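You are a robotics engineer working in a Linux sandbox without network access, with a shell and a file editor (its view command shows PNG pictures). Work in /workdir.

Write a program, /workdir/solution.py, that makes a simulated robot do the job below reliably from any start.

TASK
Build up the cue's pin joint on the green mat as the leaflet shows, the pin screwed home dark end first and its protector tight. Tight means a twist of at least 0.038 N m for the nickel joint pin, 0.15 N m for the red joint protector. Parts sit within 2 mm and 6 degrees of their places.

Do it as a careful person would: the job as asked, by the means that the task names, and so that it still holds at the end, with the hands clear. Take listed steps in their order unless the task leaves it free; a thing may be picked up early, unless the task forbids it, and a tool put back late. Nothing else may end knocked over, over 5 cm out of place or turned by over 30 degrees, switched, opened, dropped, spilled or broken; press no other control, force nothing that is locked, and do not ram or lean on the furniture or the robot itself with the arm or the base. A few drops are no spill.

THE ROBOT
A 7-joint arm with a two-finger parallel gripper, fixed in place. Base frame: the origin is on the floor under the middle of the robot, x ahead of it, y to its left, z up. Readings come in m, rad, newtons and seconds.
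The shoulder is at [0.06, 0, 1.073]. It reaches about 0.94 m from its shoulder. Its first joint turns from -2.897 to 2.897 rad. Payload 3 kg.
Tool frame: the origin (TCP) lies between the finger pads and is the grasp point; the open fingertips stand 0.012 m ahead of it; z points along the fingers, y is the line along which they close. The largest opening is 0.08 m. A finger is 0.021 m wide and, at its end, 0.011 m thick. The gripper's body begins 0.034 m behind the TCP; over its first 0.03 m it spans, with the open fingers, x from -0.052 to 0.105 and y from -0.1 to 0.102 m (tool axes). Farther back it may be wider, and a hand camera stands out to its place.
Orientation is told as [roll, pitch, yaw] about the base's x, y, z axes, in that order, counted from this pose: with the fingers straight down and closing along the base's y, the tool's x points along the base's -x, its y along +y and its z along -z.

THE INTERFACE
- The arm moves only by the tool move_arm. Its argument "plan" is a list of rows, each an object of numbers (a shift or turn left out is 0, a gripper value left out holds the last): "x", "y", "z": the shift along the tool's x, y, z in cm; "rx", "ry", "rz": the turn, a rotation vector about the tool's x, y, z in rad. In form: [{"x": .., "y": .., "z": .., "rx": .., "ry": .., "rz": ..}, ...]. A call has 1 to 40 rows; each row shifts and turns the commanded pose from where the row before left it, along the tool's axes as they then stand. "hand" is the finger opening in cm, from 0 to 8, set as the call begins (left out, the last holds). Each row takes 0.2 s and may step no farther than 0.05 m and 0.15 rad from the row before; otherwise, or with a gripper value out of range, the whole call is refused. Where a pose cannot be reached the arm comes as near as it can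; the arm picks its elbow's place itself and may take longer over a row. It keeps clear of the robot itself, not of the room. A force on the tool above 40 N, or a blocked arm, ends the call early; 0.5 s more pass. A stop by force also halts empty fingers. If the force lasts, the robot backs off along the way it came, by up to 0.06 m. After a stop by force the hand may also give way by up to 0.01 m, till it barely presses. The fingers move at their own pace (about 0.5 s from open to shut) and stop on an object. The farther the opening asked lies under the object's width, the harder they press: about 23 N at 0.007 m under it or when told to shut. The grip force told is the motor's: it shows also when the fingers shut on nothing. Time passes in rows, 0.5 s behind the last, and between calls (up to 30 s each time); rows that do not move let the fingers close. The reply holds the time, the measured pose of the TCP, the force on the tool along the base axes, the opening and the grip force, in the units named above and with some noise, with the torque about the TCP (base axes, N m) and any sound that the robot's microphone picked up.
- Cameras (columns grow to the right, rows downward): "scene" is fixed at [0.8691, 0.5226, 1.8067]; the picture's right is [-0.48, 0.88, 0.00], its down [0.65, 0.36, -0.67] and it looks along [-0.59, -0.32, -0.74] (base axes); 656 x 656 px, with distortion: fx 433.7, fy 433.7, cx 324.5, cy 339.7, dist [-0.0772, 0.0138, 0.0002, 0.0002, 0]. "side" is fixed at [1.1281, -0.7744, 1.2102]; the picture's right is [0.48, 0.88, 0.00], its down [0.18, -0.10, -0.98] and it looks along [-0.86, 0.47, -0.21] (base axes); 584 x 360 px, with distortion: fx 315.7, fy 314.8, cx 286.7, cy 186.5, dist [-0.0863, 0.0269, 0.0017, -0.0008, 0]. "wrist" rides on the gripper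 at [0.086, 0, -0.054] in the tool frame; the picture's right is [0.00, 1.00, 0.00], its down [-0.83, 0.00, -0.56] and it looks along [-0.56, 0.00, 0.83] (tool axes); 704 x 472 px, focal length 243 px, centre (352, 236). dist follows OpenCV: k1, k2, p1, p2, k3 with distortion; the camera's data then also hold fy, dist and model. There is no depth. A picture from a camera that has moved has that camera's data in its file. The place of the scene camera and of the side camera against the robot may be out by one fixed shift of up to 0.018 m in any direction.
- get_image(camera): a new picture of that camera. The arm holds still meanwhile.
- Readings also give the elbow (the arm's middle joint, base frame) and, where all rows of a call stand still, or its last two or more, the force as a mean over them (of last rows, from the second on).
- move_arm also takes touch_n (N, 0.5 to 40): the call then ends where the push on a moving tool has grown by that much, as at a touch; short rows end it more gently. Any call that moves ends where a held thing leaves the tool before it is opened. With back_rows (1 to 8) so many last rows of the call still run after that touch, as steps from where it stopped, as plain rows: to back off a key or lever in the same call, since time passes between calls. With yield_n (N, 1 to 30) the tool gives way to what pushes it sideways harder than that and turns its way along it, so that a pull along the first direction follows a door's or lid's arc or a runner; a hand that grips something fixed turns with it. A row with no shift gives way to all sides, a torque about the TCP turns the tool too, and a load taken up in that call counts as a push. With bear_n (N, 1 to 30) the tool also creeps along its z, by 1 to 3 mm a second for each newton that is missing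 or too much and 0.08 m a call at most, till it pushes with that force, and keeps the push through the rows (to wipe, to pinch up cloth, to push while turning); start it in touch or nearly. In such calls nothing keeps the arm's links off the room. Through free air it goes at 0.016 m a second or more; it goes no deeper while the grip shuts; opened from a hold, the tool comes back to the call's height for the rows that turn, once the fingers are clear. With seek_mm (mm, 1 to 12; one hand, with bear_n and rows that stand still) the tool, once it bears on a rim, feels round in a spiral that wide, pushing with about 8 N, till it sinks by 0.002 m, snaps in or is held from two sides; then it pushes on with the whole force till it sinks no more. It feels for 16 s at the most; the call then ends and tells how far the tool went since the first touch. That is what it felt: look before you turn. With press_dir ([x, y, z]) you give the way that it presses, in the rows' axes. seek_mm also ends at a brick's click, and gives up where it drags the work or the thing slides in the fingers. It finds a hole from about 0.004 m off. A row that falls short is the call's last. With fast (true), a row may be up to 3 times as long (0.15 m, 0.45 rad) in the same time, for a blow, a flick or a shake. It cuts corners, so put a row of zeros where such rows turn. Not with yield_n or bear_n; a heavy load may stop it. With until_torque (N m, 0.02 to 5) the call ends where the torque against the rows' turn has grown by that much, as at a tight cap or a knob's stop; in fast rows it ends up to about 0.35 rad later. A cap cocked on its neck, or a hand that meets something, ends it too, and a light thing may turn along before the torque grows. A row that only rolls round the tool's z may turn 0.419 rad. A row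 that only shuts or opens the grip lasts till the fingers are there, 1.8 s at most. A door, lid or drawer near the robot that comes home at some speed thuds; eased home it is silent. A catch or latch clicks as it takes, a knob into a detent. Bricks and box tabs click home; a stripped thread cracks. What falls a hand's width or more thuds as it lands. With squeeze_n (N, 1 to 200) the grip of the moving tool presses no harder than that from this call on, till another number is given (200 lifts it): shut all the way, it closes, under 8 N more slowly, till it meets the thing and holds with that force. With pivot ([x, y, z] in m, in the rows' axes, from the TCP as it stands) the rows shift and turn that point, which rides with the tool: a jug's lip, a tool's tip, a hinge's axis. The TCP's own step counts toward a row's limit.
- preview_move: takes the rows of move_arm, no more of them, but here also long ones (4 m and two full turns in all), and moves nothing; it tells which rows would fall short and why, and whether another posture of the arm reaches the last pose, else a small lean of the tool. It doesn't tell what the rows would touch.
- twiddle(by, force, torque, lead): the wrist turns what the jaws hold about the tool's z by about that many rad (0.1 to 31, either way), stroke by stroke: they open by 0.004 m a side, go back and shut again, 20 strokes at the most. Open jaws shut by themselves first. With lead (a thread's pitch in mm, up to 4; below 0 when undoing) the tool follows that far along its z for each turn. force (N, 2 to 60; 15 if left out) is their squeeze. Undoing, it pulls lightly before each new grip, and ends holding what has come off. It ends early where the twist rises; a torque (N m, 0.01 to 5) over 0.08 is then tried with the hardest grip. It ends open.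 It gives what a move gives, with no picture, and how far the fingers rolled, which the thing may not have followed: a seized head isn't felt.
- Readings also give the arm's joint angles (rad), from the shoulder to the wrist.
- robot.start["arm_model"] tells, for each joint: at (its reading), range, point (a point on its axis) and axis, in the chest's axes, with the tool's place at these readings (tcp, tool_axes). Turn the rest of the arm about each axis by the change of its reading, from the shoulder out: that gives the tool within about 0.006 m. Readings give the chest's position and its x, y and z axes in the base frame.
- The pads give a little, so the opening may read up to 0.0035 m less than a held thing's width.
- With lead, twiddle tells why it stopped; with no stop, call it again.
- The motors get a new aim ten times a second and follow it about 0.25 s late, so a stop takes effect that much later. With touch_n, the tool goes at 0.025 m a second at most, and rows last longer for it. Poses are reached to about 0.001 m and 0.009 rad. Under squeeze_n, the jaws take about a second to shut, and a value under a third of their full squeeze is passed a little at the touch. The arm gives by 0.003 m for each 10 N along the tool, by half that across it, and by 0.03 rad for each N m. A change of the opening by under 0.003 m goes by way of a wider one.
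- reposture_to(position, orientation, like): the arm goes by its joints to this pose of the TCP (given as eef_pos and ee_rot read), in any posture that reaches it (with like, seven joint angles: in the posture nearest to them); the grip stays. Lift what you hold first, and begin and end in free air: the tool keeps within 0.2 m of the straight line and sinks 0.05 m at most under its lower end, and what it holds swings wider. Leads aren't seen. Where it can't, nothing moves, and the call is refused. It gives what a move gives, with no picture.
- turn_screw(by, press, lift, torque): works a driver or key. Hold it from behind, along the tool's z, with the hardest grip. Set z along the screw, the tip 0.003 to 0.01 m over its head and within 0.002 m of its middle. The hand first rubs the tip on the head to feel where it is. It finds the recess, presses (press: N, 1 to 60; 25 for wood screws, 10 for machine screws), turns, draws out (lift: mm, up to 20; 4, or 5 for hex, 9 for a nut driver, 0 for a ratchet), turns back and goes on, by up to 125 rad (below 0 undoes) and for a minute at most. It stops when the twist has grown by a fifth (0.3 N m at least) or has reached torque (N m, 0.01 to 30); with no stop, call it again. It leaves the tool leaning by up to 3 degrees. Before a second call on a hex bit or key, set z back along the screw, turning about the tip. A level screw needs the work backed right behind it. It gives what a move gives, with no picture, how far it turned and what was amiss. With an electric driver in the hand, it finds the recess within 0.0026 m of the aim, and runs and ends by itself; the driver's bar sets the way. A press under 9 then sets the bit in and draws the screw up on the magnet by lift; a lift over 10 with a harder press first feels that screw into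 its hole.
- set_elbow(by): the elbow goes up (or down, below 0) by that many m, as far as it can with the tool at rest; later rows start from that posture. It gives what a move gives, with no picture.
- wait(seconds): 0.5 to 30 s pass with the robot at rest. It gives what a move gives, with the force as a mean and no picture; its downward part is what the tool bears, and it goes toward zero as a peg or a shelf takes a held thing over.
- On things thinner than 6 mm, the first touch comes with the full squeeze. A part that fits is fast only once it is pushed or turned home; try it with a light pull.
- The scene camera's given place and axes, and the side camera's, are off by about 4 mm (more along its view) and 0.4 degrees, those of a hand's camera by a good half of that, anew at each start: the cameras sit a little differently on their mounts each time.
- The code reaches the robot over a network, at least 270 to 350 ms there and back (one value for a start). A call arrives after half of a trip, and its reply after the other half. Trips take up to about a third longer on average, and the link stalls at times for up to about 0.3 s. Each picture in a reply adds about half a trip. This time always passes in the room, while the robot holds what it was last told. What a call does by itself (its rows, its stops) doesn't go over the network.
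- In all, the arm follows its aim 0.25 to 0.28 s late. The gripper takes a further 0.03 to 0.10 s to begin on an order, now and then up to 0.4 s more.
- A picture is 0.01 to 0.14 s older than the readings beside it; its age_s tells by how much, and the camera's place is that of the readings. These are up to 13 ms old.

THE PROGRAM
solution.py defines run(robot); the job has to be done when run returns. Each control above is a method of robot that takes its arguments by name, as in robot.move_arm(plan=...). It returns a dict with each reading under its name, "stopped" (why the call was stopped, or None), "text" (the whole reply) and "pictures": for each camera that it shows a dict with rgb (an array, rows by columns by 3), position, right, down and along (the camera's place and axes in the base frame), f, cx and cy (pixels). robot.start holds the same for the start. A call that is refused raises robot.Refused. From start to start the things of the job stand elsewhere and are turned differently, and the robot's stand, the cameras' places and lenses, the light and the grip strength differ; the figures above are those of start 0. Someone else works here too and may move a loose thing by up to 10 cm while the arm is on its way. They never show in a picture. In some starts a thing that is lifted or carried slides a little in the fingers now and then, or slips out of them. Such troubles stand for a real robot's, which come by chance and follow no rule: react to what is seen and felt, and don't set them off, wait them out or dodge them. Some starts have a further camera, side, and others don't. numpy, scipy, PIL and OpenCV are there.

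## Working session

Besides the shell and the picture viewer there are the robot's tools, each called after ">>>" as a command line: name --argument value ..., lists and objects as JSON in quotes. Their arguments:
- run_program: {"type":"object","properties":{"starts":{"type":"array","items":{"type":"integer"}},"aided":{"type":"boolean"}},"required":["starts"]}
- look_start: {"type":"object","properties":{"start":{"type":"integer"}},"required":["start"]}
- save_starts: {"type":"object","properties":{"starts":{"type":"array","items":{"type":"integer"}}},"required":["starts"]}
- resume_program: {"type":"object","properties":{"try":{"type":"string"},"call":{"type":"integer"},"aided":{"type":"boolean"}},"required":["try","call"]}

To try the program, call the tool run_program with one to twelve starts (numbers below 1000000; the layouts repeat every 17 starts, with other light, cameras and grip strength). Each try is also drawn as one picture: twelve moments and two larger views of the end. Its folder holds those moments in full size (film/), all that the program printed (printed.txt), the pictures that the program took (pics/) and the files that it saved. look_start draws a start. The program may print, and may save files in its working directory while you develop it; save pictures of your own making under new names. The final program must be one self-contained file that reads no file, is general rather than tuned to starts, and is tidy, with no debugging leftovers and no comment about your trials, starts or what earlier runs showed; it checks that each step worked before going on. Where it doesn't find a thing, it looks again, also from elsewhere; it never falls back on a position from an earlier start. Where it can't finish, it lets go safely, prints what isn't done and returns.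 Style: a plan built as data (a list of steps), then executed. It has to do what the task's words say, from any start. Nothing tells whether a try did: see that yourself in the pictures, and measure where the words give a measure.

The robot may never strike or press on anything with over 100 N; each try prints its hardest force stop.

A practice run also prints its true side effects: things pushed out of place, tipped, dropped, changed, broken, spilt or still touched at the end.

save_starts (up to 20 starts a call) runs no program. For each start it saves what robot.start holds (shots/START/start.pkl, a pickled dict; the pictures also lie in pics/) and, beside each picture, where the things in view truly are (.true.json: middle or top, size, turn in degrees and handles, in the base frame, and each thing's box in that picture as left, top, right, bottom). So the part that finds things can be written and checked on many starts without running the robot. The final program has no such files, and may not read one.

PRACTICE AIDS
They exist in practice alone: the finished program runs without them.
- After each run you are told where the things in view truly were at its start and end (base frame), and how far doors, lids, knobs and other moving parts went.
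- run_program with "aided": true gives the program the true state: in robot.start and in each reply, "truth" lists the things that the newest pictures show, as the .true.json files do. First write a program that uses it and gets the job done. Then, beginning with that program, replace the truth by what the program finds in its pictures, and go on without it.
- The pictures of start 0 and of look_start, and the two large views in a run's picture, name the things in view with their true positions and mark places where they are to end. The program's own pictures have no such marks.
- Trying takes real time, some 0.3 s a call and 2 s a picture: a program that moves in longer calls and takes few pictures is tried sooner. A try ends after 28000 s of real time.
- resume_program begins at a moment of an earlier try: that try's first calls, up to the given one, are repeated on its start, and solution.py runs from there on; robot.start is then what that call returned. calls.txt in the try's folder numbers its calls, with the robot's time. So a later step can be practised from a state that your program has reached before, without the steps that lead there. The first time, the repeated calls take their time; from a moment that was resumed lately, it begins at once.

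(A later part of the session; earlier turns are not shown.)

```bash
cd /workdir && cat src/f_arm.py src/g_grasp.py
```

```text
# --------------------------------------------------------------------------
# The arm, its hand and its camera
# --------------------------------------------------------------------------

SHOULDER = np.array([0.06, 0.0, 1.073])
TIP = 12 * MM
FULL_OPENING = 80 * MM
YAW_MIDDLE, YAW_PLAY = 0.78, 2.85
BULGES, BULGE_RADIUS = np.array([(0, 55.5, -78), (0, -53.5, -84)]) * MM, 55.5 * MM


def hand_boxes(opening, closed):
    """Boxes (low and high corner) that hold the hand as it closes from one opening to another.

    The first two are the fingertips.
    """
    inner, outer = closed / 2 / MM, opening / 2 / MM
    fingers = [((-10.5, inner, -8), (10.5, outer + 14, 12)), ((-10.5, inner, -20), (10.5, outer + 20, -8)),
               ((-10.5, inner, -34), (10.5, outer + 27, -20))]
    boxes = [np.sort(np.multiply(box, [1, side, 1]), 0) for box in fingers for side in (1, -1)]
    boxes += [((-32, -104, -100), (32, 104, -34)), ((-54, -17, -81), (0, 17, -45)),
              ((26, -14, -98), (80, 14, -62)), ((72, -14, -84), (107, 14, -49)), ((-55, -90, -250), (55, 55, -100))]
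    return np.array(boxes, float) * MM


def box_corners(boxes):
    picks = np.array(list(np.ndindex(2, 2, 2)))
    return boxes[:, picks, np.arange(3)]


def hand_points(opening):
    """Points on the outside of the hand; the first sixteen are those of the fingertips."""
    ways = unit([way for way in product((-1, 0, 1), repeat=3) if any(way)])
    bulges = BULGES[:, None] + 1.05 * BULGE_RADIUS * ways
    return np.concatenate([box_corners(hand_boxes(opening, 0.0)).reshape(-1, 3), *bulges])


def pad_edges(opening):
    """Edges of the finger pads that the hand camera sees, in the tool frame."""
    half = opening / 2 / MM
    segments = np.array([[(8.7, 2, 9.1), (8.7, 11, 9.1)], [(-8.7, 2, -5.65), (-8.7, 8, -5.65)],
                         [(8.7, 9.27, -5), (8.7, 9.27, 8.5)], [(8.7, 14.14, -4), (8.7, 14.14, 8)],
                         [(8, 8.28, -5.65), (-8, 8.28, -5.65)]]) + (0, half, 0)
    return straight_edges(np.concatenate([segments, segments * [1, -1, 1]]) * MM, 1.5 * MM)


def bearing_of(point):
    return float(np.arctan2(point[1] - SHOULDER[1], point[0] - SHOULDER[0]))


def wrist_yaw(pose):
    """A pose's yaw, counted so that a change between two of them stays in the wrist's range."""
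    middle = bearing_of(pose.origin) + YAW_MIDDLE
    return middle + wrap(pose.yaw - middle)


def within_reach(pose):
    """Whether the arm's length and the wrist's range allow a pose."""
    ray = pose.to_world([0, 0, -0.21]) - SHOULDER
    along = ray @ pose.axes[:, 2]
    stretch = np.hypot(np.sqrt(ray @ ray - along ** 2) - 0.088, along)
    play = YAW_PLAY - 0.5 * tilt_of(pose.axes[:, 2])
    return stretch < 0.710 and abs(wrist_yaw(pose) - bearing_of(pose.origin) - YAW_MIDDLE) < play


def poses_between(start, goal, step, angle=0.14):
    """Poses on the straight way from start (left out) to goal, at most a step and an angle apart."""
    yaws = wrist_yaw(start), wrist_yaw(goal)
    leans = [turn(-yaw * UP) @ pose.axes for yaw, pose in zip(yaws, (start, goal))]
    tipping, shift = rotation_between(*leans), goal.origin - start.origin
    swing = np.linalg.norm(tipping) + abs(yaws[1] - yaws[0])
    count = int(np.ceil(max(np.linalg.norm(shift) / step, swing / angle, 1)))
    return [Frame(start.origin + share * shift,
                  turn(np.interp(share, (0, 1), yaws) * UP) @ leans[0] @ turn(share * tipping))
            for share in np.arange(1, count + 1) / count]


class Arm:
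    """Moves the hand to poses in the base frame and takes calibrated pictures."""

    def __init__(self, robot):
        self.robot, self.reading = robot, robot.start
        self.aim = self.pose
        self.given_mounts, self.mount, self.roll = [], None, None

    @property
    def pose(self):
        axes = Rotation.from_euler("xyz", self.reading["ee_rot"]).as_matrix() @ FINGERS_DOWN
        return Frame(np.array(self.reading["eef_pos"], float), axes)

    @property
    def opening(self):
        return self.reading["grip_width"]

    def call(self, control, **arguments):
        """Use a control after which the arm's aim is where it stands; tells why it stopped, if it did."""
        self.reading = getattr(self.robot, control)(**arguments)
        self.aim = self.pose
        return self.reading["stopped"]

    def rows(self, goals, step, angle=0.14):
        """The rows that lead through goals, with a rest at each."""
        poses = [self.aim]
        for goal in goals:
            poses += poses_between(poses[-1], goal, step, angle) + [goal]
        changes = [np.append(100 * a.to_local(b.origin), rotation_between(a.axes, b.axes))
                   for a, b in zip(poses, poses[1:])]
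        return [dict(zip(("x", "y", "z", "rx", "ry", "rz"), change.tolist())) for change in changes]

    def can_reach(self, *goals):
        reply = self.robot.preview_move(plan=self.rows(goals, 0.3, 0.45))
        return "would fall short" not in reply

    def go(self, *goals, step=0.04, **options):
        """Move through poses in free air."""
        rows = self.rows(goals, step)
        for first in range(0, len(rows), 40):
            stopped = self.call("move_arm", plan=rows[first:first + 40], **options)
            if stopped:
                raise Trouble(f"a move was stopped ({stopped})")
        self.arrive(goals[-1])

    def arrive(self, goal):
        """Take a goal as the aim, drawn toward the readings so that their noise averages out."""
        miss, twist = self.pose.origin - goal.origin, rotation_between(goal.axes, self.pose.axes)
        if np.linalg.norm(miss) > 8 * MM or np.linalg.norm(twist) > 0.05:
            raise Trouble("the hand did not get to its goal")
        self.aim = Frame(goal.origin + miss * [0.3, 0.3, 0.2], goal.axes @ turn(0.3 * twist))

    def feel_toward(self, goal, force, step):
        """Move straight toward a pose until a touch; tells whether there was one."""
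        start, way = self.aim, unit(goal.origin - self.aim.origin)
        rows = self.rows([goal], max(step, np.linalg.norm(goal.origin - start.origin) / 38))
        if not self.call("move_arm", plan=rows, touch_n=force):
            self.arrive(goal)
            return False
        self.aim = start.shifted(way * (way @ (self.pose.origin - start.origin)))
        return True

    def press(self, force, rows, shift=(0, 0, 0), **options):
        """Bear down with a force, on the spot or along a level shift."""
        row = dict(zip("xyz", (shift @ self.aim.axes * 100 / rows).tolist()))
        down = (-UP @ self.aim.axes).tolist()
        return self.call("move_arm", plan=[row] * rows, bear_n=force, press_dir=down, **options)

    def touch_down(self, pose):
        """Feel for the surface and stay just clear of it, since fingers that drag on it jam.

        Tells whether the hand then stands at the height of a pose.
        """
        touched = self.feel_toward(pose.shifted(-3 * MM * UP), 1.5, 0.35 * MM)
        aim = self.aim
        if touched:
            self.press(1.5, 4)
            for lift in (1.1 * MM, 0.5 * MM, 0.5 * MM):
                self.call("move_arm", plan=self.rows([self.aim.shifted(lift * UP)], 1.0) + [{}] * 4)
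                if self.reading["mean force"][2] < 0.4:
                    break
        self.aim = aim.at_height(self.pose.origin[2])
        return abs(self.aim.origin[2] - pose.origin[2]) < 3 * MM

    def holds(self, width):
        return abs(self.opening - (width - 1.2 * MM)) < 2.5 * MM

    def set_fingers(self, opening):
        aim = self.aim
        if not self.call("move_arm", plan=[{}] * 3, hand=100 * min(opening, FULL_OPENING)):
            self.aim = aim

    def shoot(self):
        """A picture of the hand camera, as given."""
        picture = self.robot.get_image(camera="wrist")["pictures"]["wrist"]
        self.given_mounts.append(self.pose.inverse().compose(camera_of(picture)))
        return picture

    def given_mount(self):
        return Frame(np.mean([mount.origin for mount in self.given_mounts], 0),
                     Rotation.from_matrix([mount.axes for mount in self.given_mounts]).mean().as_matrix())

    def calibrate(self, pictures):
        """Find the camera's true place on the hand from the open fingers in its pictures."""
        given = self.given_mount()
        views = [View(picture, given) for picture in pictures]
        points, steps = pad_edges(self.opening)

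        def edges_at(changes, _):
            rolls = turn(changes[:, 3:] * given.axes[:, 2])
            return (points - given.origin - changes[:, None, :3]) @ rolls + given.origin, steps @ rolls

        change, _ = fit_edges(views, edges_at, np.zeros(4), np.array([2.5, 2.5, 2.5, 4]) * MM)
        self.roll = turn([0, 0, change[3]])
        self.mount = Frame(given.origin + change[:3], given.axes @ self.roll)

    def look(self):
        """A view from the hand camera with the hand masked, and the hand's pose in it."""
        picture = self.shoot()
        given = camera_of(picture)
        told = given.compose(self.given_mount().inverse())
        hand = Frame((told.origin + self.pose.origin) / 2, given.axes @ self.roll @ self.mount.axes.T)
        view = View(picture, hand.compose(self.mount))
        for corners in box_corners(hand_boxes(self.opening, self.opening)[:7]):
            view.hide(hand.to_world(corners))
        return view, hand
# --------------------------------------------------------------------------
# Choosing hand poses
# --------------------------------------------------------------------------

AMPLE_ROOM, LEAST_ROOM = 5 * MM, -1 * MM
MAKESHIFT = 9 * MM
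SLIDE = 40 * MM


@dataclass
class Grasp:
    """A hand pose about a part, with the fingers' opening on the part and on the way to it.

    Where low is set, the fingertips all but touch what the part rests on. A makeshift
    grasp serves only to move the part to a better place.
    """
    pose: Frame
    width: float
    opening: float
    cost: float
    low: bool = False
    makeshift: bool = False


class Room:
    """The space about a place on the bench that the hand may use."""

    def __init__(self, bench, things, place):
        self.station, self.leaflet = bench.station, bench.leaflet
        pegs = [Thing(HOLDER if x == HOLDER_PLACE else PEG, np.array([x, 0, 0]), UP).out_of(bench.board)
                for x in PEG_PLACES]
        points = np.concatenate([bench.board.to_world(BOARD.skin()), bench.station.to_world(CLAMP.skin()),
                                 bench.station.to_world(CLAMP_BOLTS), *(thing.skin() for thing in pegs + things)])
        self.points = points[np.linalg.norm((points - place)[:, :2], axis=1) < 0.2]
        self.half_width = max(0.22, abs(self.station.to_local(place)[0]) + 0.03)

    def clearance(self, grasp):
        """The least gap between the hand and what stands about, the fingertips' support left out."""
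        pose, opening, closed = grasp.pose, grasp.opening, max(0.0, grasp.width - 2 * MM)
        x, y, height = self.station.to_local(pose.to_world(hand_points(opening))).T
        aside = np.abs(x) - self.half_width
        gaps = [np.min(np.interp(x, *self.leaflet) + 0.65 * height - y), np.min(np.maximum(-aside, height - 0.03)),
                np.min(np.maximum(0.075 - aside, height - 0.17)), height[16:].min() - 2 * MM]
        if min(gaps) < LEAST_ROOM:
            return min(gaps)
        local, boxes = pose.to_local(self.points)[:, None], hand_boxes(opening, closed)
        apart = np.maximum(boxes[:, 0] - local, local - boxes[:, 1]).max(-1)
        support = (local[:, 0, 2] > TIP - 2 * MM) | (self.points[:, 2] < self.station.origin[2] + height.min() + 2 * MM)
        apart[support, :2] = AMPLE_ROOM
        bulging = np.linalg.norm(local - BULGES, axis=-1) - BULGE_RADIUS
        return min(*gaps, apart.min(initial=AMPLE_ROOM), bulging.min(initial=AMPLE_ROOM))

    def ranked(self, grasps):
        """Grasps that have room, those with most room for their cost first."""
        rated = []
        for grasp in sorted(grasps, key=lambda grasp: grasp.cost):
            if sum(worth > AMPLE_ROOM - grasp.cost for worth, _ in rated) > 5:
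                break
            if within_reach(grasp.pose):
                room = self.clearance(grasp)
                rated += [(room - grasp.cost, grasp)] * bool(room > LEAST_ROOM)
        return [grasp for _, grasp in sorted(rated, key=lambda pair: -pair[0])]

    def best(self, grasps, reachable):
        """The best grasp that has room and can be reached, or None."""
        return next((grasp for grasp in self.ranked(grasps)[:40] if reachable(grasp.pose)), None)

    def openness(self, spots):
        """How far spots are from everything that stands about; what is tall counts as nearer."""
        distances = np.linalg.norm(spots[:, None, :2] - self.points[:, :2], axis=-1)
        return np.min(distances - 0.5 * (self.points[:, 2] - self.station.origin[2]), 1, initial=1.0)

    def free_slides(self, thing):
        """Level shifts on which an upright thing runs into nothing, those that end most in the open first."""
        higher = self.points[self.points[:, 2] > thing.foot[2] + 2 * MM]
        shifts = SLIDE * np.array([heading(angle) for angle in self.station.yaw + np.arange(16) * np.pi / 8])
        ways = thing.centre + np.linspace(0, 1, 11)[:, None, None] * shifts
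        gaps = np.linalg.norm(ways[:, :, None, :2] - higher[:, :2], axis=-1).min(-1, initial=1.0)
        free = gaps.min(0) > np.minimum(gaps[0] - 0.5 * MM, thing.shape.radius + 2 * MM)
        start, end = self.station.to_local(ways[[0, -1]])
        free &= MAT.covers(end, -0.02) & (end[:, 1] < np.maximum(start[:, 1] + 1 * MM, -0.04))
        return shifts[free][np.argsort(-self.openness(ways[-1][free]))]


def awkwardness(pose):
    """A small cost for turning the wrist far from where the camera faces outward."""
    return 0.25 * MM * abs(wrap(pose.yaw - bearing_of(pose.origin) - 0.3))


def hand_directions(thing, makeshift):
    """Hand axes that close across a thing, each with a cost."""
    level = across(thing.axis)[0] if tilt_of(thing.axis) > 0.01 else np.array([0.0, 1.0, 0.0])
    axes, skews, spins = [thing.axis], [0.0], np.arange(48) * np.pi / 24
    if thing.lying:
        axes += [-thing.axis] * (thing.shape not in SCREWED)
        spins = np.add.outer((0, np.pi), (-0.15, 0, 0.15)).ravel()
        pitches = {-1.15: 0.0, 0.8: 0.5, 0.95: 1.5, -1.3: 2.5, 1.1: 3.0, 1.25: 4.0}
        if makeshift:
            axes, skews = [thing.axis], np.arange(-2, 3) * 0.15
            pitches = {way * (np.pi / 2 + lean): 2 * abs(lean) for way in (-1, 1) for lean in np.arange(-3, 4) * 0.25}
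    elif thing.shape.thin and tilt_of(thing.axis) > 0.3:
        spins = np.add.outer((0, np.pi), np.arange(-3, 4) * 0.2).ravel()
        pitches = {pitch: 5 * abs(pitch) for pitch in np.arange(-4, 5) * (0.2 if makeshift else 0.1)}
    else:
        pitches = {0.0: 0.0, 0.15: 2.0, -0.15: 2.0}
        if makeshift:
            pitches = {0.3: 0.0, -0.3: 0.0, -0.45: 1.0, -0.6: 2.0}
        elif not thing.shape.thin:
            pitches.update({0.35: 4.0, -0.35: 4.0})
    for axis, skew, spin, (pitch, cost) in product(axes, skews, spins, pitches.items()):
        closing = turn(spin * axis) @ level
        hand = turn(skew * UP) @ np.column_stack([np.cross(closing, -axis), closing, -axis]) @ turn([0, -pitch, 0])
        if hand[2, 2] < -0.5:
            yield hand, (cost + 10 * abs(closing[2]) + 10 * abs(skew)) * MM + MAKESHIFT * makeshift


def endwise_directions(thing):
    """Hand axes that close on the two ends of a lying thing, each with a cost."""
    down = unit(thing.axis * thing.axis[2] - UP)
    for way, lean in product((-1, 1), np.arange(-3, 4) * 0.2):
        closing, pointing = way * thing.axis, turn(lean * thing.axis) @ down
        cost = MAKESHIFT + (2 * abs(lean) + (12 if thing.shape is PIN else 2)) * MM
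        yield np.column_stack([np.cross(closing, pointing), closing, pointing]), cost


def grasps_for(thing, bench, makeshift=False):
    """Ways to hold a thing, each as deep as the bench and the board let the fingertips go."""
    shape = thing.shape
    directions = [*hand_directions(thing, makeshift), *(endwise_directions(thing) if makeshift and thing.lying else ())]
    asides = np.linspace(-1, 1, 9) * (8.4 if makeshift else 7.2) * MM
    aheads = np.array([2, 4, 6, 8, 9, 10, 10.6, 11.2] + [11.6] * makeshift) * MM
    holds = np.stack(np.meshgrid(asides, [0.0], aheads), -1)[0]
    plays = (14 * MM, 0.0), (7 * MM, 1.2 * MM)
    for (hand, cost), (play, tight) in product(directions, plays):
        skew = abs(hand[:, 1] @ thing.axis)
        width, swept, along = (shape.length, 0.0, 1.3 * MM) if skew > 0.9 else (2 * shape.radius, 21 * MM * skew, 10 * MM)
        spot = thing.centre + thing.axis * along * (shape is PIN)
        opening = min(width + play + swept, FULL_OPENING)
        tips = np.array([(x, side * y, TIP) for x in np.linspace(-10.5, 10.5, 8) * MM for side in (-1, 1)
                         for y in (width / 2, opening / 2 + 12 * MM)]) @ hand.T
        origins = spot - holds @ hand.T
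        points = origins[:, :, None] + tips
        gaps = np.min(points[..., 2] - bench.floor(points), -1) - 0.4 * MM
        for row in np.flatnonzero(gaps.max(1) > 0):
            depth = np.argmax(gaps[row] > 0)
            gap = gaps[row, depth]
            low = bool(gap < 2.1 * MM)
            pose = Frame(origins[row, depth] - UP * gap * low, hand)
            aside, _, ahead = pose.to_local(spot)
            shallow = 1.5 * max(0.0, ahead - 9.5 * MM) + 0.2 * max(0.0, ahead - 5 * MM)
            penalty = tight + 0.5 * abs(aside) + shallow + awkwardness(pose)
            yield Grasp(pose, width, opening, cost + penalty, low, makeshift)


def presses_for(thing):
    """Ways to lay the lowest edge of the shut fingertips on the top of an upright thing."""
    offsets = np.array(list(product((-5, 0, 5), (-9, 0, 9), [0]))) * MM
    for yaw, lean, offset in product(np.arange(24) * np.pi / 12, (-0.75, -0.5, -0.25, 0.25, 0.5), offsets):
        axes = hand_axes(yaw, lean)
        spot = thing.centre + thing.shape.length / 2 * UP + turn(yaw * UP) @ offset
        pose = Frame(spot - axes @ [-np.sign(axes[2, 0]) * 10.5 * MM, 0, TIP], axes)
        yield Grasp(pose, 0.0, 0.0, abs(lean) * MM + 0.15 * np.linalg.norm(offset) + awkwardness(pose))


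def free_spots(bench):
    """Points of the mat, those farthest from everything else first."""
    x, y = np.meshgrid(np.arange(-0.14, 0.141, 0.02), np.arange(-0.19, 0.0, 0.02))
    spots = bench.station.to_world(np.column_stack([x.flat, y.flat, 0 * x.ravel()]))
    return spots[np.argsort(-Room(bench, bench.others(None), spots.mean(0)).openness(spots))]


def resting_pose(held, width, axes, spot):
    """The hand pose with given axes in which a held thing or the fingertips touch the bench, over a spot."""
    tips = box_corners(hand_boxes(width, width)[:2]).reshape(-1, 3)
    lowest = np.min(np.concatenate([held.skin(), tips]) @ axes[2])
    return Frame(spot - axes @ held.centre, axes).at_height(spot[2] - lowest)


def centred(held):
    """A thing in the tool frame as the fingers align it: midway between them, square to their travel or along it."""
    kept = [0, 1, 0] if abs(held.axis[1]) > 0.9 else [1, 0, 1]
    return replace(held, centre=held.centre * [1, 0, 1], axis=unit(held.axis * kept))


def upright_pose(held, yaw, foot):
    """The hand pose, turned to a yaw, in which a held thing stands upright with its foot at a point."""
    axes = hand_axes(yaw, np.arctan2(-held.axis[0], -held.axis[2]))
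    return Frame(foot - axes @ held.foot, axes)
```

```bash
cd /workdir && cat hooks.py dev.py build.py summ.py drop.py drop2.py sub.py; cat /tmp/arr.py /tmp/hv2.py
```

```text
# ======================= DEV LOGGING (not part of the final program) =======================
import time as _time, os as _os, pickle as _pickle
_LOG=open('log.txt','w'); _T={}; _J={}
np.set_printoptions(precision=1,suppress=True,linewidth=250)
def log(*a): print(*a,file=_LOG,flush=True)
_print=print
def print(*a,**k):
    _print(*a,**k)
    if 'file' not in k: _print('!!',*a,file=_LOG,flush=True)
def _short(r):
    f=lambda v,k=1:' '.join('%.1f'%(x*k) for x in v)
    ex=[x[:150] for x in r['text'].split('\n') if not x.startswith(('joint','elbow','chest','stops so','time_s','eef_pos','ee_rot','ft_force','mean force','torque:','grip_width','grasp_force'))]
    ex=' | '.join(ex).replace('the force on the tool changed by as much as was asked','TOUCH').split('; the commanded')[0]
    return 't%.0f p %s r %s F %s M %.2f w %.1f g %.0f %s'%(r['time_s'],f(r['eef_pos'],1000),' '.join('%.2f'%x for x in r['ee_rot']),f(r.get('mean force',r['ft_force'])),r['torque'][2],r['grip_width']*1000,r['grasp_force'],ex)
class _Robot:
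    def __init__(s,r): s.r=r; s.start=r.start; s.Refused=r.Refused; s.n=0; s.k=0
    def __getattr__(s,name):
        def f(**kw):
            s.n+=1; r=getattr(s.r,name)(**kw)
            for t in r.get('truth',[]) if name=='get_image' else []: _T[t['name']]=t
            if name=='preview_move':
                if 'would fall short' in r: log('    #%d preview short'%s.n,str(r['would fall short'])[:150])
            elif name=='get_image': s.k+=1
            else: log('    #%d'%s.n,name.replace('move_arm','mv%d'%len(kw.get('plan',[]))),*['%s=%.3g'%(k,v) for k,v in kw.items() if k not in('plan','press_dir')],_short(r))
            return r
        return f
def _desc(t):
    s='%s %s tilt %.0f sc %.2f'%(t.shape.name.split()[0],t.centre*1000,np.degrees(tilt_of(t.axis)),t.score)
    if t.shape.name in _T: s+=' err %s ttilt %s'%((t.centre-_T[t.shape.name]['centre'])*1000,_T[t.shape.name].get('tilt'))
    return s
def _wrap(cls,name,after=None,before=None):
    f=getattr(cls,name) if cls else globals()[name]
    def g(*a,**k):
        if before: before(*a,**k)
        r=f(*a,**k)
        if after: after(r,*a,**k)
        return r
    setattr(cls,name,g) if cls else globals().__setitem__(name,g)
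def _sv(r,j):
    log('SURVEY pic',j.arm.robot.k,'station',j.station.origin*1000,'cue',j.cue*1000,'board',j.station.to_local(j.bench.board.origin)*1000,'mount',j.arm.mount.origin*1000)
    log('  WHERE',*['%s%s/%s'%(n.split()[0][:3],(j.station.to_local(_T[n]['centre'])*1000).round().astype(int),_T[n].get('tilt')) for n in [s.name for s in j.candidates][:] if n in _T and np.linalg.norm(np.array(_T[n]['centre'])-_J.setdefault(n,np.array(_T[n]['centre'])))>0.005])
    for sh,c in j.candidates.items(): log('  ',_desc(c[0]) if c else sh.name+' NONE',['%.2f'%j.bench.rating(x) for x in c])
def _look(r,a):
    _J['n']=_J.get('n',0)+1; v,h=r
    with open('views.pkl','ab') as f: _pickle.dump((a.robot.k,a.robot.n,v.camera.origin,v.camera.axes,h.origin,h.axes,a.opening,getattr(_J['job'],'tone',None)),f)
_wrap(Job,'survey',_sv); _wrap(Arm,'look',_look); _wrap(Job,'__init__',lambda r,j,_:_J.__setitem__('job',j))
_wrap(Bench,'settle',lambda r,b,views,t: len(views)<5 and log('  CLOSE pic',_J['job'].arm.robot.k,_desc(r),'rating %.2f'%b.rating(r)))
_wrap(Job,'choose_slide',lambda r,j,t:log('  SLIDE',(r[1]@j.station.axes)*1000,'lean %.0f room %.1f'%(np.degrees(np.arcsin(-r[0].pose.axes[2,0])),1000*j.room_about(t.centre,t.shape,True).clearance(r[0]))))
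_wrap(Job,'better_place',lambda r,j:log('  SETDOWN',j.station.to_local(r.origin)*1000,'yaw %.2f'%(r.yaw-j.station.yaw)))
_wrap(None,'refit',lambda r,views,t,*a,**k: len(views)==1 and log('  ONE pic',_J['job'].arm.robot.k,_desc(r),'moved',(r.centre-t.centre)*1000))
_wrap(Room,'best',lambda g,R,gs,*a:log('  NOPOSE') if g is None else log('  POSE',g.pose.origin*1000,'MAKESHIFT'*g.makeshift,'yaw %.2f lean %.0f w %.0f low %d cost %.1f room %.1f'%(wrist_yaw(g.pose)-bearing_of(g.pose.origin),np.degrees(np.arcsin(-g.pose.axes[2,0])),g.opening*1000,g.low,g.cost*1000,R.clearance(g)*1000)))
_held=lambda r,j,*a:log('  HELD',j.held.centre*1000,'pitch %.1f'%np.degrees(np.arctan2(-j.held.axis[0],-j.held.axis[2])))
_wrap(Job,'measure_held',_held); _wrap(Job,'pick',_held)
_wrap(Job,'offer',lambda r,j,yaw,o:log('  OFFER',j.held.shape.name.split()[0],o*1000,r,))
_wrap(Job,'sink',lambda r,j,f,rests,y:log('  SINK %s over rest %.1f'%(f,(j.foot_height()-rests)*1000)))
_wrap(Job,'sees_screw',lambda r,j,sh,h:log('  CHECK pic',j.arm.robot.k,r,'sc %.2f'%_J['last'].score,'over home %.1f'%((j.screw_height-FITS[sh].home)*1000)))
_wrap(None,'refit',lambda r,*a,**k:_J.__setitem__('last',r))
_wrap(View,'read',lambda r,v,im,p:_J.__setitem__('tn',_J.get('tn',[0])[-3:]+[r[0]]) if r[0].ndim==2 and r[0].shape[1]==3 else 0)
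_wrap(Job,'has_arrived',lambda r,j,sh:sh not in SCREWED and log('  ARRIVED pic',j.arm.robot.k,r,'%.2f'%np.linalg.norm((_J['tn'][0]-_J['tn'][1]-np.median(_J['tn'][2]-_J['tn'][3],0))*[.4,1,1],axis=-1).mean()))
_wrap(Job,'learn_from_miss',lambda r,j:log('  MISS pic',j.arm.robot.k,((j.held.out_of(j.arm.aim).foot-j.cue)@turn(j.arm.aim.yaw*UP))[:2]*1000,'held',j.held.centre*1000))
_wrap(Arm,'touch_down',lambda r,a,p:log('  DOWN %.1f'%((a.aim.origin-p.origin)[2]*1000)))
def _truth(j):
    t=_T.get(j.held.shape.name)
    if t: log('  TRUE in hand',j.arm.pose.to_local(t['centre'])*1000,'tilt',t['tilt'],'centre',t['centre'])
_wrap(Job,'measure_held',lambda r,j,*a:_truth(j))
_wrap(None,'attempt',before=lambda rb,label,*a:log('STEP',label,'real %.0f cpu %.0f'%(_time.time()-_t0,_time.process_time())))
_wrap(None,'foot_first',lambda r,v,t:t.lying and t.shape in SCREWED and [log('  DARK %.2f'%footness(v,r,w*r.axis)) for w in (-1,1)])
PLAN[1]=(PLAN[1][0],Job.survey)
_run=run; _t0=_time.time()
def run(robot):
    try: _run(_Robot(robot))
    except Exception:
        import traceback; log(traceback.format_exc()); raise
    import resource; log('END real %.0f cpu %.0f mb %d'%(_time.time()-_t0,_time.process_time(),resource.getrusage(0).ru_maxrss//1024))
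import sys,glob,pickle,time; sys.path.insert(0,'/workdir')
for _f in sorted(glob.glob('/workdir/src/*.py')): exec(compile(open(_f).read(),_f,'exec'))
_vi=View.__init__
def _vi2(s,p,c=None): _vi(s,p,c); s.rgb=np.asarray(p['rgb'],np.float32)[...,:3]
View.__init__=_vi2
np.set_printoptions(precision=2,suppress=True,linewidth=200)
from geo import data
from mont import mont
NAMES={'black':'black joint ring','purple':'purple stitch ring','brass':'brass joint ring','cream':'cream joint collar','red':'red joint protector','nickel':'nickel joint pin'}
def rot_of(rpy): return Rotation.from_euler('xyz',rpy).as_matrix()@FINGERS_DOWN
def draw(view,pts,centre=None,half=40,scale=5,colour=(0,0,255),gamma=0.8):
    px=view.project(pts); c=np.round(px.mean(0) if centre is None else view.project(centre)).astype(int)
    im=cv2.getRectSubPix((255*(np.clip(view.rgb,0,255)/255)**gamma).astype(np.uint8)[...,::-1].copy(),(2*half+1,2*half+1),(float(c[0]),float(c[1])))
    im=cv2.resize(im,None,fx=scale,fy=scale,interpolation=cv2.INTER_CUBIC)
    for p,ok in zip((px-c+half+0.5)*scale-0.5,view.sees(px)): cv2.circle(im,tuple(np.round(p*8).astype(int).tolist()),8,colour if ok else (255,0,255),-1,cv2.LINE_AA,3)
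    return im
def views_of(s,dz=1.0,dx=0.0):
    d=data(s); o,ax,r=pickle.load(open('/workdir/mount.pkl','rb'))[s]; m=Frame(o,ax)
    true=Frame(o+r[:3]*MM+[dx*MM,0,dz*MM],turn(r[3]*MM*ax[:,2])@ax); V={}
    for k,p in d['pics'].items():
        v=View(p); a=v.camera.compose(m.inverse()); b=Frame(p['eef_pos'],rot_of(p['ee_rot']))
        t=Frame((a.origin+b.origin)/2,a.axes); v.camera=t.compose(true); v.tool=t; v.clear[296:,:300]=0; v.clear[296:,400:]=0; v.clear[440:]=0; V[k]=v
    Y=d['Y']-np.pi/2; c=np.array(d['truth']['blue chalk box']['centre']); c[2]=0.74
    d['stub']=level_frame(c+turn(Y*UP)@[0.25,0.125,0],Y)
    return d,V
class run_views:
    """pic no -> View of a dev run (lazy)"""
    def __init__(s,run):
        import os
        s.fs=[f for f in sorted(glob.glob(run+'/pics/*_wrist.png'),key=lambda f:int(os.path.basename(f).split('_')[0])) if not os.path.basename(f).startswith('000')]
        s.d={}; f=open(run+'/views.pkl','rb')
        while True:
            try: r=pickle.load(f)
            except EOFError: break
            s.d[r[0]]=r
    def __getitem__(s,k):
        import json
        k,n,co,ca,ho,ha,w,tone=s.d[k]; fs=s.fs
        j=json.load(open(fs[k-1][:-3]+'json')); p=dict(rgb=cv2.imread(fs[k-1])[...,::-1],f=j['f'],cx=j['cx'],cy=j['cy'])
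        v=View(p,Frame(co,ca)); h=Frame(ho,ha); v.file=fs[k-1]; v.raw=p['rgb']; v.hand=h; v.w=w
        for corners in box_corners(hand_boxes(w,w)[:7]): v.hide(h.to_world(corners))
        if tone is not None: v.balance(tone)
        return v
def overlay(v,things,centre=None,half=40,scale=5,gamma=0.6):
    pts=[]
    for t in things:
        p,s=tube_edges(t.shape,t.centre[None],t.axis[None],v.camera.origin); pts.append(p[np.linalg.norm(s,axis=-1)>0])
    return draw(v,np.concatenate(pts),centre,half,scale,gamma=gamma)
def surveys_of(run):
    """(pic, views, bench, {name: (station place mm, tilt)}) for each survey of a dev run"""
    import re
    V=run_views(run); L=open(run+'/log.txt').read().split('\n'); st=None
    for i,l in enumerate(L):
        if not l.startswith('SURVEY'): continue
        k=int(l.split()[2]); first=st is None; ks=range(k-8,k-3) if first else range(k-4,k+1)
        where={m[0][-3:]:(np.array(m[1].split(),float),m[2]) for m in re.findall(r'(\w+)\[(.*?)\]/(\w+)',L[i+1])}
        def make(ks=ks,l=l):
            views=[V[n] for n in ks]; o=np.array(re.findall(r'\[(.*?)\]',l)[0].split(),float)*MM
            s=refine_station(views,level_frame(o,views[2].hand.yaw-np.pi/2),2*MM); tone=mat_tone(views,s); [v.balance(tone) for v in views]
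            return views,Bench(s,find_board(views[1:]+views[:1],s),leaflet_foot(views,s))
        st=1; yield k,make,where
import glob,sys
t=''.join(open(f).read().rstrip('\n')+'\n\n\n' for f in sorted(glob.glob('/workdir/src/*.py'))).rstrip('\n')+'\n'
if 'final' not in sys.argv:
    t+=open('/workdir/hooks.py').read()
    for f in sys.argv[1:]: t+=open(f).read()
open('/workdir/solution.py','w').write(t); compile(t,'s','exec'); print(t.count('\n'),'lines')
import sys,re,glob
import numpy as np
for run in sorted(glob.glob('runs/%s_start*'%sys.argv[1]),key=lambda r:int(r.split('start')[1])):
    if sys.argv[2:] and run.split('start')[1] not in sys.argv[2:]: continue
    out=run[5:]+':'; vec=lambda l,k=0:np.array(re.findall(r'\[(.*?)\]',l)[k].split(),float)
    for l in open(run+'/log.txt'):
        w=l.split()
        if not w: continue
        if w[0]=='STEP' and w[1]=='put': out+='\n  '+(w[4] if w[4]!='pin,' else 'pin')[:5]; n=0; first=True
        elif w[0]=='STEP' and w[1] in('screw','tighten'): out+=' '+w[1][:3]
        elif w[0]=='CLOSE': out+=' sc%s'%l.split('rating')[1].strip()+(' tilt%s/%s'%(l.split('tilt ')[1].split()[0],l.split('ttilt ')[1].split()[0] if 'ttilt' in l else '') if ' tilt 0 ' not in l else '')+(' e%.1f'%np.linalg.norm(vec(l,1)) if 'err' in l else '')
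        elif w[0]=='POSE' and first: first=False; m=re.search(r'lean (\S+).*room (\S+)',l); out+=' MK'*('MAKESHIFT' in l)+(' lean%s'%m[1] if abs(float(m[1]))>1 else '')+(' room%s'%m[2] if float(m[2])<4 else '')
        elif w[0]=='SLIDE': out+=' '+l.strip(); first=True
        elif w[0]=='SETDOWN': out+=' SETDOWN'; first=True
        elif w[0]=='WHERE' and w[1:]: out+=' @'+' '.join(w[-4:])
        elif w[0]=='DOWN': out+=' dn'+w[1]
        elif w[0]=='DARK': out+=' dark'+w[1]
        elif w[0]=='HELD': held=vec(l)
        elif w[0]=='TRUE': out+=' h(%.1f %.1f)'%tuple((held-vec(l))[::2])
        elif w[0]=='MISS': out+=' m(%.1f %.1f)'%tuple(vec(l))
        elif w[0]=='SINK' and float(w[-1])<12: out+=' s%s:%s'%(w[1],w[-1])
        elif w[0]=='ARRIVED': out+=' A%s%s'%(w[3][0],w[4])
        elif w[0]=='CHECK': out+=' C%s/%s'%(w[5],w[-1])
        elif w[0]=='!!': out+=' !!'+l.split(': ',1)[-1].strip()[:70] if 'built' not in l else ' DONE'
        elif w[0]=='END': out+=' '+l.strip()[4:]
        elif w[0]=='Traceback' or 'Error' in w[0]: out+=' '+l.strip()
        elif w[0][0]=='#' and ('40 N' in l or 'blocked' in l or 'sound' in l or 'heard' in l): out+=' <<%s %s>>'%(w[0],l.split(' g ')[1].strip()[3:60])
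    print(out)


# dev only: let chosen parts go once, somewhere on the way to the cue, to exercise the recovery
_dropped=set(); _ins=Job.insert
def _insert(j):
    sh=j.held.shape; rng=np.random.default_rng(int(abs(j.station.origin[0]*1e7))%9973+len(_dropped))
    if sh not in _dropped and sh in (BRASS,COLLAR,PIN,PROTECTOR):
        _dropped.add(sh); a=j.arm.aim; share=rng.uniform(0,1); goal=j.on_cue(0.15)
        j.arm.go(a.shifted(share*(goal-a.origin)*[1,1,0]).at_height(max(a.origin[2],j.cruise_height(a))))
        j.arm.set_fingers(0.04); log('  DROP',sh.name.split()[0],j.station.to_local(j.arm.aim.origin)*1000); j.arm.call('wait',seconds=2)
        raise Trouble('DROPPED at %s'%(j.station.to_local(j.arm.aim.origin)*1000).round())
    _ins(j)
Job.insert=_insert


# dev only: corner rings and lay the long parts down, to exercise the slide and the endwise grip
_dropped=set(); _ins=Job.insert; _force=set(); _cg=Job.choose_grasp
def _insert(j):
    sh=j.held.shape; rng=np.random.default_rng(int(abs(j.station.origin[0]*1e7))%9973+len(_dropped))
    if sh not in _dropped and sh is not PURPLE:
        _dropped.add(sh); a=j.arm.aim
        if sh.thin:
            p=upright_pose(j.held,j.station.yaw+np.pi/2,j.station.to_world([rng.uniform(-.02,.02),-.048,.075])); j.arm.go(*j.way_to(p)); j.arm.go(p,step=.01)
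        else:
            for spot in free_spots(j.bench)[::3]:
                ax=hand_axes(j.station.yaw+np.pi/2+rng.uniform(-.5,.5),0.75); p=Frame(spot+UP*0.06-ax@j.held.centre,ax)
                if j.room_about(spot,sh,True).best([Grasp(p,.02,.04,0)],j.reachable): break
            j.arm.go(*j.way_to(p)); j.arm.go(p,step=.01)
        _force.add(sh); j.arm.set_fingers(0.04); log('  DROP',sh.name.split()[0],j.station.to_local(j.arm.aim.origin)*1000); j.arm.call('wait',seconds=2)
        raise Trouble('DROPPED at %s'%(j.station.to_local(j.arm.aim.origin)*1000).round())
    _ins(j)
def _choose(j,t):
    if t.shape in _force:
        if t.lying:
            G=[g for g in grasps_for(t,j.bench,True) if g.width==t.shape.length]
            if len(j.tried[t.shape])>2: _force.discard(t.shape)
            g=j.room_about(t.centre,t.shape,True).best(G,j.reachable)
            if g: return g
        elif t.shape not in SCREWED: _force.discard(t.shape); return None
    return _cg(j,t)
_wrap(Job,'set_down',lambda r,j:_force.clear())
Job.insert=_insert; Job.choose_grasp=_choose
def sub(p,*pairs):
    t=open('/workdir/'+p).read()
    for a,b in zip(pairs[::2],pairs[1::2]):
        assert a in t,(p,a); t=t.replace(a,b)
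    open('/workdir/'+p,'w').write(t)
exec(open('/workdir/dev.py').read())
import re,types
SH=dict(black=BLACK,purple=PURPLE,brass=BRASS,cream=COLLAR)
out=[]
for run in sorted(glob.glob('runs/02[78]_start*')):
    try: V=run_views(run)
    except Exception as e: continue
    j=Job.__new__(Job); j.fitted=[]; before=None; sh=None
    for l in open(run+'/log.txt'):
        w=l.split()
        if not w: continue
        vec=lambda k=0:np.array(re.findall(r'\[(.*?)\]',l)[k].split(),float)
        if w[0]=='SURVEY' and before is None:
            j.cue=vec(1)*MM; k=int(w[2]); views=[V[i] for i in range(k-8,k-3)]
            best=None
            for yaw in [bearing_of(j.cue)-np.pi/2]:
                rough=rough_mat(views[2],0.74)
            # yaw from the survey's middle view
            yaw=views[2].hand.yaw-np.pi/2
            j.station=refine_station(views,level_frame(vec(0)*MM,yaw),2*MM)
            before=V[k]; before.camera=before.camera.shifted(-j.cue_shift(before))
        if w[0]=='STEP' and w[1]=='put' and w[4] in SH: sh=SH[w[4]]
        if w[0]=='ARRIVED' and before is None: break
        if w[0]=='ARRIVED':
            try: now=V[int(w[2])]
            except Exception: break
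            now.camera=now.camera.shifted(-j.cue_shift(now))
            truth=w[3]=='True' and not (run.endswith('28_start56') and sh is BRASS)
            fit=FITS[sh]; angles = bearing_of(j.cue) + 0.4 + np.pi + np.linspace(-1.8, 1.8, 25)
            face = j.on_cue(fit.home + sh.length) + 9.7 * MM * np.array([heading(angle) for angle in angles])
            b=before.read(before.tone,face)[0]
            px=now.project(face); sft=np.mgrid[-1.5:1.6:.5,-1.5:1.6:.5].reshape(2,-1).T
            d=np.linalg.norm(sample(now.tone,px+sft[:,None])-b,axis=-1).mean(-1)
            d1=d[np.abs(sft).max(1)<=1].min(); d05=d[np.abs(sft).max(1)<=.5].min()
            n=sample(now.tone,px)
            ref=j.station.to_world(CLAMP.top_points(6*MM)); g=np.median(now.read(now.tone,ref)[0]-before.read(before.tone,ref)[0],0)
            e=n-b-g; print(run[5:],sh.name[:5],truth,w[4],'%.2f %.2f'%(np.linalg.norm(e,axis=-1).mean(),np.linalg.norm(e*[.4,1,1],axis=-1).mean()),g,e.mean(0))
            if 0: print(run[5:],sh.name[:5],truth,w[4],'%.2f %.2f %.2f %.2f'%(d[24],d05,d1,d.min()),(n-b).mean(0),flush=True)
            if sh is BRASS: out.append(np.vstack([draw(v,face[:1],j.on_cue(.066),half=30,scale=3) for v in (before,now)]))
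            if w[3]=='True': before=now; j.fitted.append(sh)
pickle.dump(out,open('/tmp/arr.pkl','wb'))
exec(open('/workdir/dev.py').read())
import re
vec=lambda l,k=0:np.array(re.findall(r'\[(.*?)\]',l)[k].split(),float)*MM
E=[]
for run in sorted(glob.glob('runs/0[23][0-9]_start*')):
    if int(run[5:8])<26: continue
    try: V=run_views(run); L=open(run+'/log.txt').read().split('\n')
    except Exception: continue
    prior=None
    for i,l in enumerate(L):
        if l.startswith('  HELD') and 'ONE' not in L[i-1]: prior=vec(l)
        if 'TRUE in hand' in l and abs(float(L[i-1].split()[-1]))>40:
            k=int(L[i-2].split()[2]); v=V[k]; c=vec(l); sh=PIN if 'pin' in L[i-2] else PROTECTOR if 'red' in L[i-2] else COLLAR
            true=v.hand.to_world(c*[1,0,1]); ex=Thing(sh,v.hand.to_world(prior),UP); x=unit(v.hand.axes[:,2]*[1,1,0]); row=[]
            def err(p): return [(p-true)@x*1000,(p-true)[2]*1000]
            row+=err(ex.centre); row+=err(v.hand.to_world(vec(L[i-1])))
            for dz in (0,1.5):
                s=refit([v],ex,np.array([1.5,1.5,dz,0,0])*MM,blurs=(1.5,.7,0)); row+=err(s.centre)
            ray=unit(ex.centre-v.camera.origin); d=s.centre-ex.centre; row+=err(ex.centre+d-ray*(ray@d))
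            print(run[5:],k,sh.name[:3],L[i-1].split()[-1],' | '.join('%5.1f %5.1f'%tuple(row[j:j+2]) for j in range(0,len(row),2)),'sc %.2f'%s.score); E.append(row)
print(np.sqrt((np.array(E)**2).mean(0)))
```

```bash
cd /workdir && grep -n -B14 "did not get to its goal" runs/030_start*/log.txt | cut -c1-260 | sed 's/runs\/030_//' | head -70; python /tmp/hv2.py
```

```text
start70/log.txt-691-  OFFER nickel [2. 0.] False
start70/log.txt-692-    #597 mv2 t1530 p 390.6 652.7 875.2 r -0.01 1.14 3.13 F -0.1 0.8 0.2 M 0.00 w 7.8 g 42 
start70/log.txt-693-    #598 mv13 touch_n=1.5 t1533 p 389.1 652.6 865.4 r -0.01 1.14 3.13 F 0.5 0.4 0.4 M 0.03 w 7.8 g 41 stopped in row 8: TOUCH
start70/log.txt-694-    #599 mv10 bear_n=2 yield_n=1 t1536 p 389.5 652.5 865.4 r -0.01 1.15 3.13 F -0.3 -0.2 1.9 M -0.01 w 7.8 g 42 
start70/log.txt-695-  SINK 2 over rest 27.9
start70/log.txt-696-  MISS pic 165 [1.  0.2] held [-6.6  0.   2.3]
start70/log.txt-697-    #601 mv3 t1538 p 388.7 651.9 872.3 r -0.01 1.14 3.13 F 0.2 0.5 -1.1 M 0.02 w 7.8 g 42 
start70/log.txt-698-  OFFER nickel [0. 1.] False
start70/log.txt-699-    #602 mv2 t1539 p 390.8 653.4 872.1 r 0.01 1.15 -3.13 F -0.1 0.2 -0.5 M -0.01 w 7.8 g 42 
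start70/log.txt-700-    #603 mv12 touch_n=1.5 t1541 p 391.0 653.3 865.3 r 0.01 1.15 -3.13 F -1.1 0.0 0.6 M -0.04 w 7.8 g 42 stopped in row 7: TOUCH
start70/log.txt-701-    #604 mv10 bear_n=2 yield_n=1 t1544 p 390.9 653.3 865.2 r 0.01 1.16 -3.13 F 0.1 -0.2 1.9 M -0.02 w 7.8 g 42 
start70/log.txt-702-  SINK 2 over rest 27.0
start70/log.txt-703-  MISS pic 166 [-2.  -0.2] held [-13.6   0.    6.2]
start70/log.txt-704-    #606 mv3 t1546 p 391.5 653.5 872.3 r 0.01 1.15 -3.13 F -0.2 0.4 0.0 M 0.02 w 7.8 g 42 
start70/log.txt:705:!! put in the pin, dark end first: the hand did not get to its goal
--
start77/log.txt-1037-  OFFER red [0. 0.] False
start77/log.txt-1038-    #866 mv2 t2214 p 279.2 754.1 897.4 r 0.00 1.30 -3.14 F 0.2 0.0 0.1 M -0.02 w 20.7 g 28 
start77/log.txt-1039-    #867 mv11 touch_n=1.5 t2216 p 278.9 751.6 889.5 r 0.00 1.30 -3.14 F 0.1 0.8 0.6 M 0.00 w 20.7 g 28 stopped in row 7: TOUCH
start77/log.txt-1040-    #868 mv10 bear_n=2 yield_n=1 t2219 p 279.0 751.6 889.4 r 0.00 1.30 -3.14 F 0.1 -0.1 2.1 M 0.02 w 20.7 g 28 
start77/log.txt-1041-  SINK 2 over rest 21.3
start77/log.txt-1042-  MISS pic 214 [-4.2  0.1] held [-5.8 -0.  13.8]
start77/log.txt-1043-    #870 mv5 t2222 p 278.7 754.1 901.1 r 0.00 1.30 -3.14 F 0.7 0.0 0.2 M -0.02 w 20.7 g 28 
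start77/log.txt-1044-  OFFER red [-1.  0.] False
start77/log.txt-1045-    #871 mv2 t2223 p 276.0 753.1 901.0 r 0.00 1.30 -3.14 F -0.4 -0.5 0.5 M -0.01 w 20.7 g 28 
start77/log.txt-1046-    #872 mv15 touch_n=1.5 t2226 p 275.6 752.5 890.8 r 0.00 1.30 -3.14 F -0.2 0.6 1.2 M 0.02 w 20.7 g 28 stopped in row 10: TOUCH
start77/log.txt-1047-    #873 mv10 bear_n=2 yield_n=1 t2229 p 275.6 752.5 890.8 r -0.00 1.30 -3.14 F 0.2 -0.3 2.1 M 0.00 w 20.7 g 28 
start77/log.txt-1048-  SINK 2 over rest 24.3
start77/log.txt-1049-  MISS pic 215 [-3.   0.8] held [ 0.9 -0.   9.6]
start77/log.txt-1050-    #875 mv4 t2231 p 274.4 752.7 899.5 r -0.00 1.30 -3.14 F -0.2 0.6 -0.2 M 0.00 w 20.7 g 28 
start77/log.txt:1051:!! put on the protector: the hand did not get to its goal
027_start34 62 red -65.9   0.5  -0.6 |   2.9   5.6 |  -0.4  -0.6 |   0.6  -4.2 |  -0.1  -0.7 sc 0.51
027_start38 55 cre -65.9   0.5  -0.1 |   0.6   1.6 |   1.0  -0.1 |   1.2  -1.3 |   0.9  -0.0 sc 0.76
028_start53 107 nic -74.5   0.5  -1.7 |  -0.4  -1.8 |  -1.0  -1.7 |   1.0  -5.1 |  -0.2  -1.9 sc 0.71
028_start60 102 red 63.0   0.2  -1.4 |  -1.3   0.0 |   0.9  -1.4 |   4.2   1.8 |  -0.2  -0.7 sc 0.76
029_start73 90 nic -74.5  -0.9  -1.2 |  -2.7  -1.2 |  -3.1  -1.2 |  -3.7  -0.1 |  -2.9  -2.0 sc 0.74
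030_start70 155 nic -65.9  -0.2  -2.1 |  -7.9  -2.2 |  -1.1  -2.1 |  -2.7   1.7 |  -1.7  -2.5 sc 0.73
030_start70 161 nic -65.9  -0.6  -1.1 | -12.2  -3.0 |  -1.1  -1.1 |  -0.1  -4.7 |  -0.9  -1.2 sc 0.70
030_start70 172 nic -74.5  -0.0   0.2 |  -1.6   0.1 |  -2.5   0.2 |  -2.4   0.0 |  -2.2  -0.6 sc 0.66
030_start70 212 red -74.5  -2.9   3.4 |  -0.5  16.9 |  -4.3   3.4 |   0.8  -3.4 |  -1.7   3.8 sc 0.60
030_start70 218 red -65.9   1.0  -1.0 |   2.9   7.0 |  -0.2  -1.0 |   0.9  -4.1 |   0.3  -1.1 sc 0.48
030_start70 244 red -74.5  -0.4  -0.5 |   0.1  -0.5 |  -0.6  -0.5 |   0.5  -3.1 |  -0.4  -0.5 sc 0.57
030_start77 153 nic -65.9  -0.4  -0.0 |  -7.7  -0.1 |  -1.1  -0.0 |  -0.3  -2.7 |  -0.9  -0.1 sc 0.66
030_start77 159 nic -65.9   0.6   0.8 | -11.3  -1.1 |  -1.1   0.8 |   0.5  -2.2 |  -0.1   0.7 sc 0.69
030_start77 165 nic -65.9   0.8   0.8 | -13.5   1.0 |  -0.8   0.8 |   1.1  -3.1 |   0.3   0.7 sc 0.72
030_start77 210 red -74.5  -0.5   2.3 |   2.7  10.0 |  -2.3   2.3 |  -0.2  -2.5 |  -1.6   2.0 sc 0.49
030_start77 221 red 71.6   0.7   1.9 |   3.8   1.9 |   4.1   1.9 |   4.3   2.0 |   2.0   0.2 sc 0.67
030_start77 227 red 71.6  -0.1   0.8 |  -0.9  -1.1 |   3.3   0.8 |   3.5   0.9 |   1.2  -0.9 sc 0.67
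030_start80 95 cre -65.9  -0.7  -1.0 |  -1.0  -1.0 |  -0.8  -1.0 |  -0.7  -1.3 |  -0.8  -1.0 sc 0.64
030_start80 114 nic -74.5   0.9   0.3 |  -0.6   0.3 |  -1.4   0.3 |   0.5  -1.6 |  -0.1  -0.1 sc 0.59
030_start80 138 red -74.5  -0.3   0.3 |  -1.0   0.3 |  -2.0   0.3 |  -0.2  -3.3 |  -1.3  -0.1 sc 0.57
[0.86 1.37 5.63 4.98 2.05 1.37 2.03 2.83 1.28 1.41]
```

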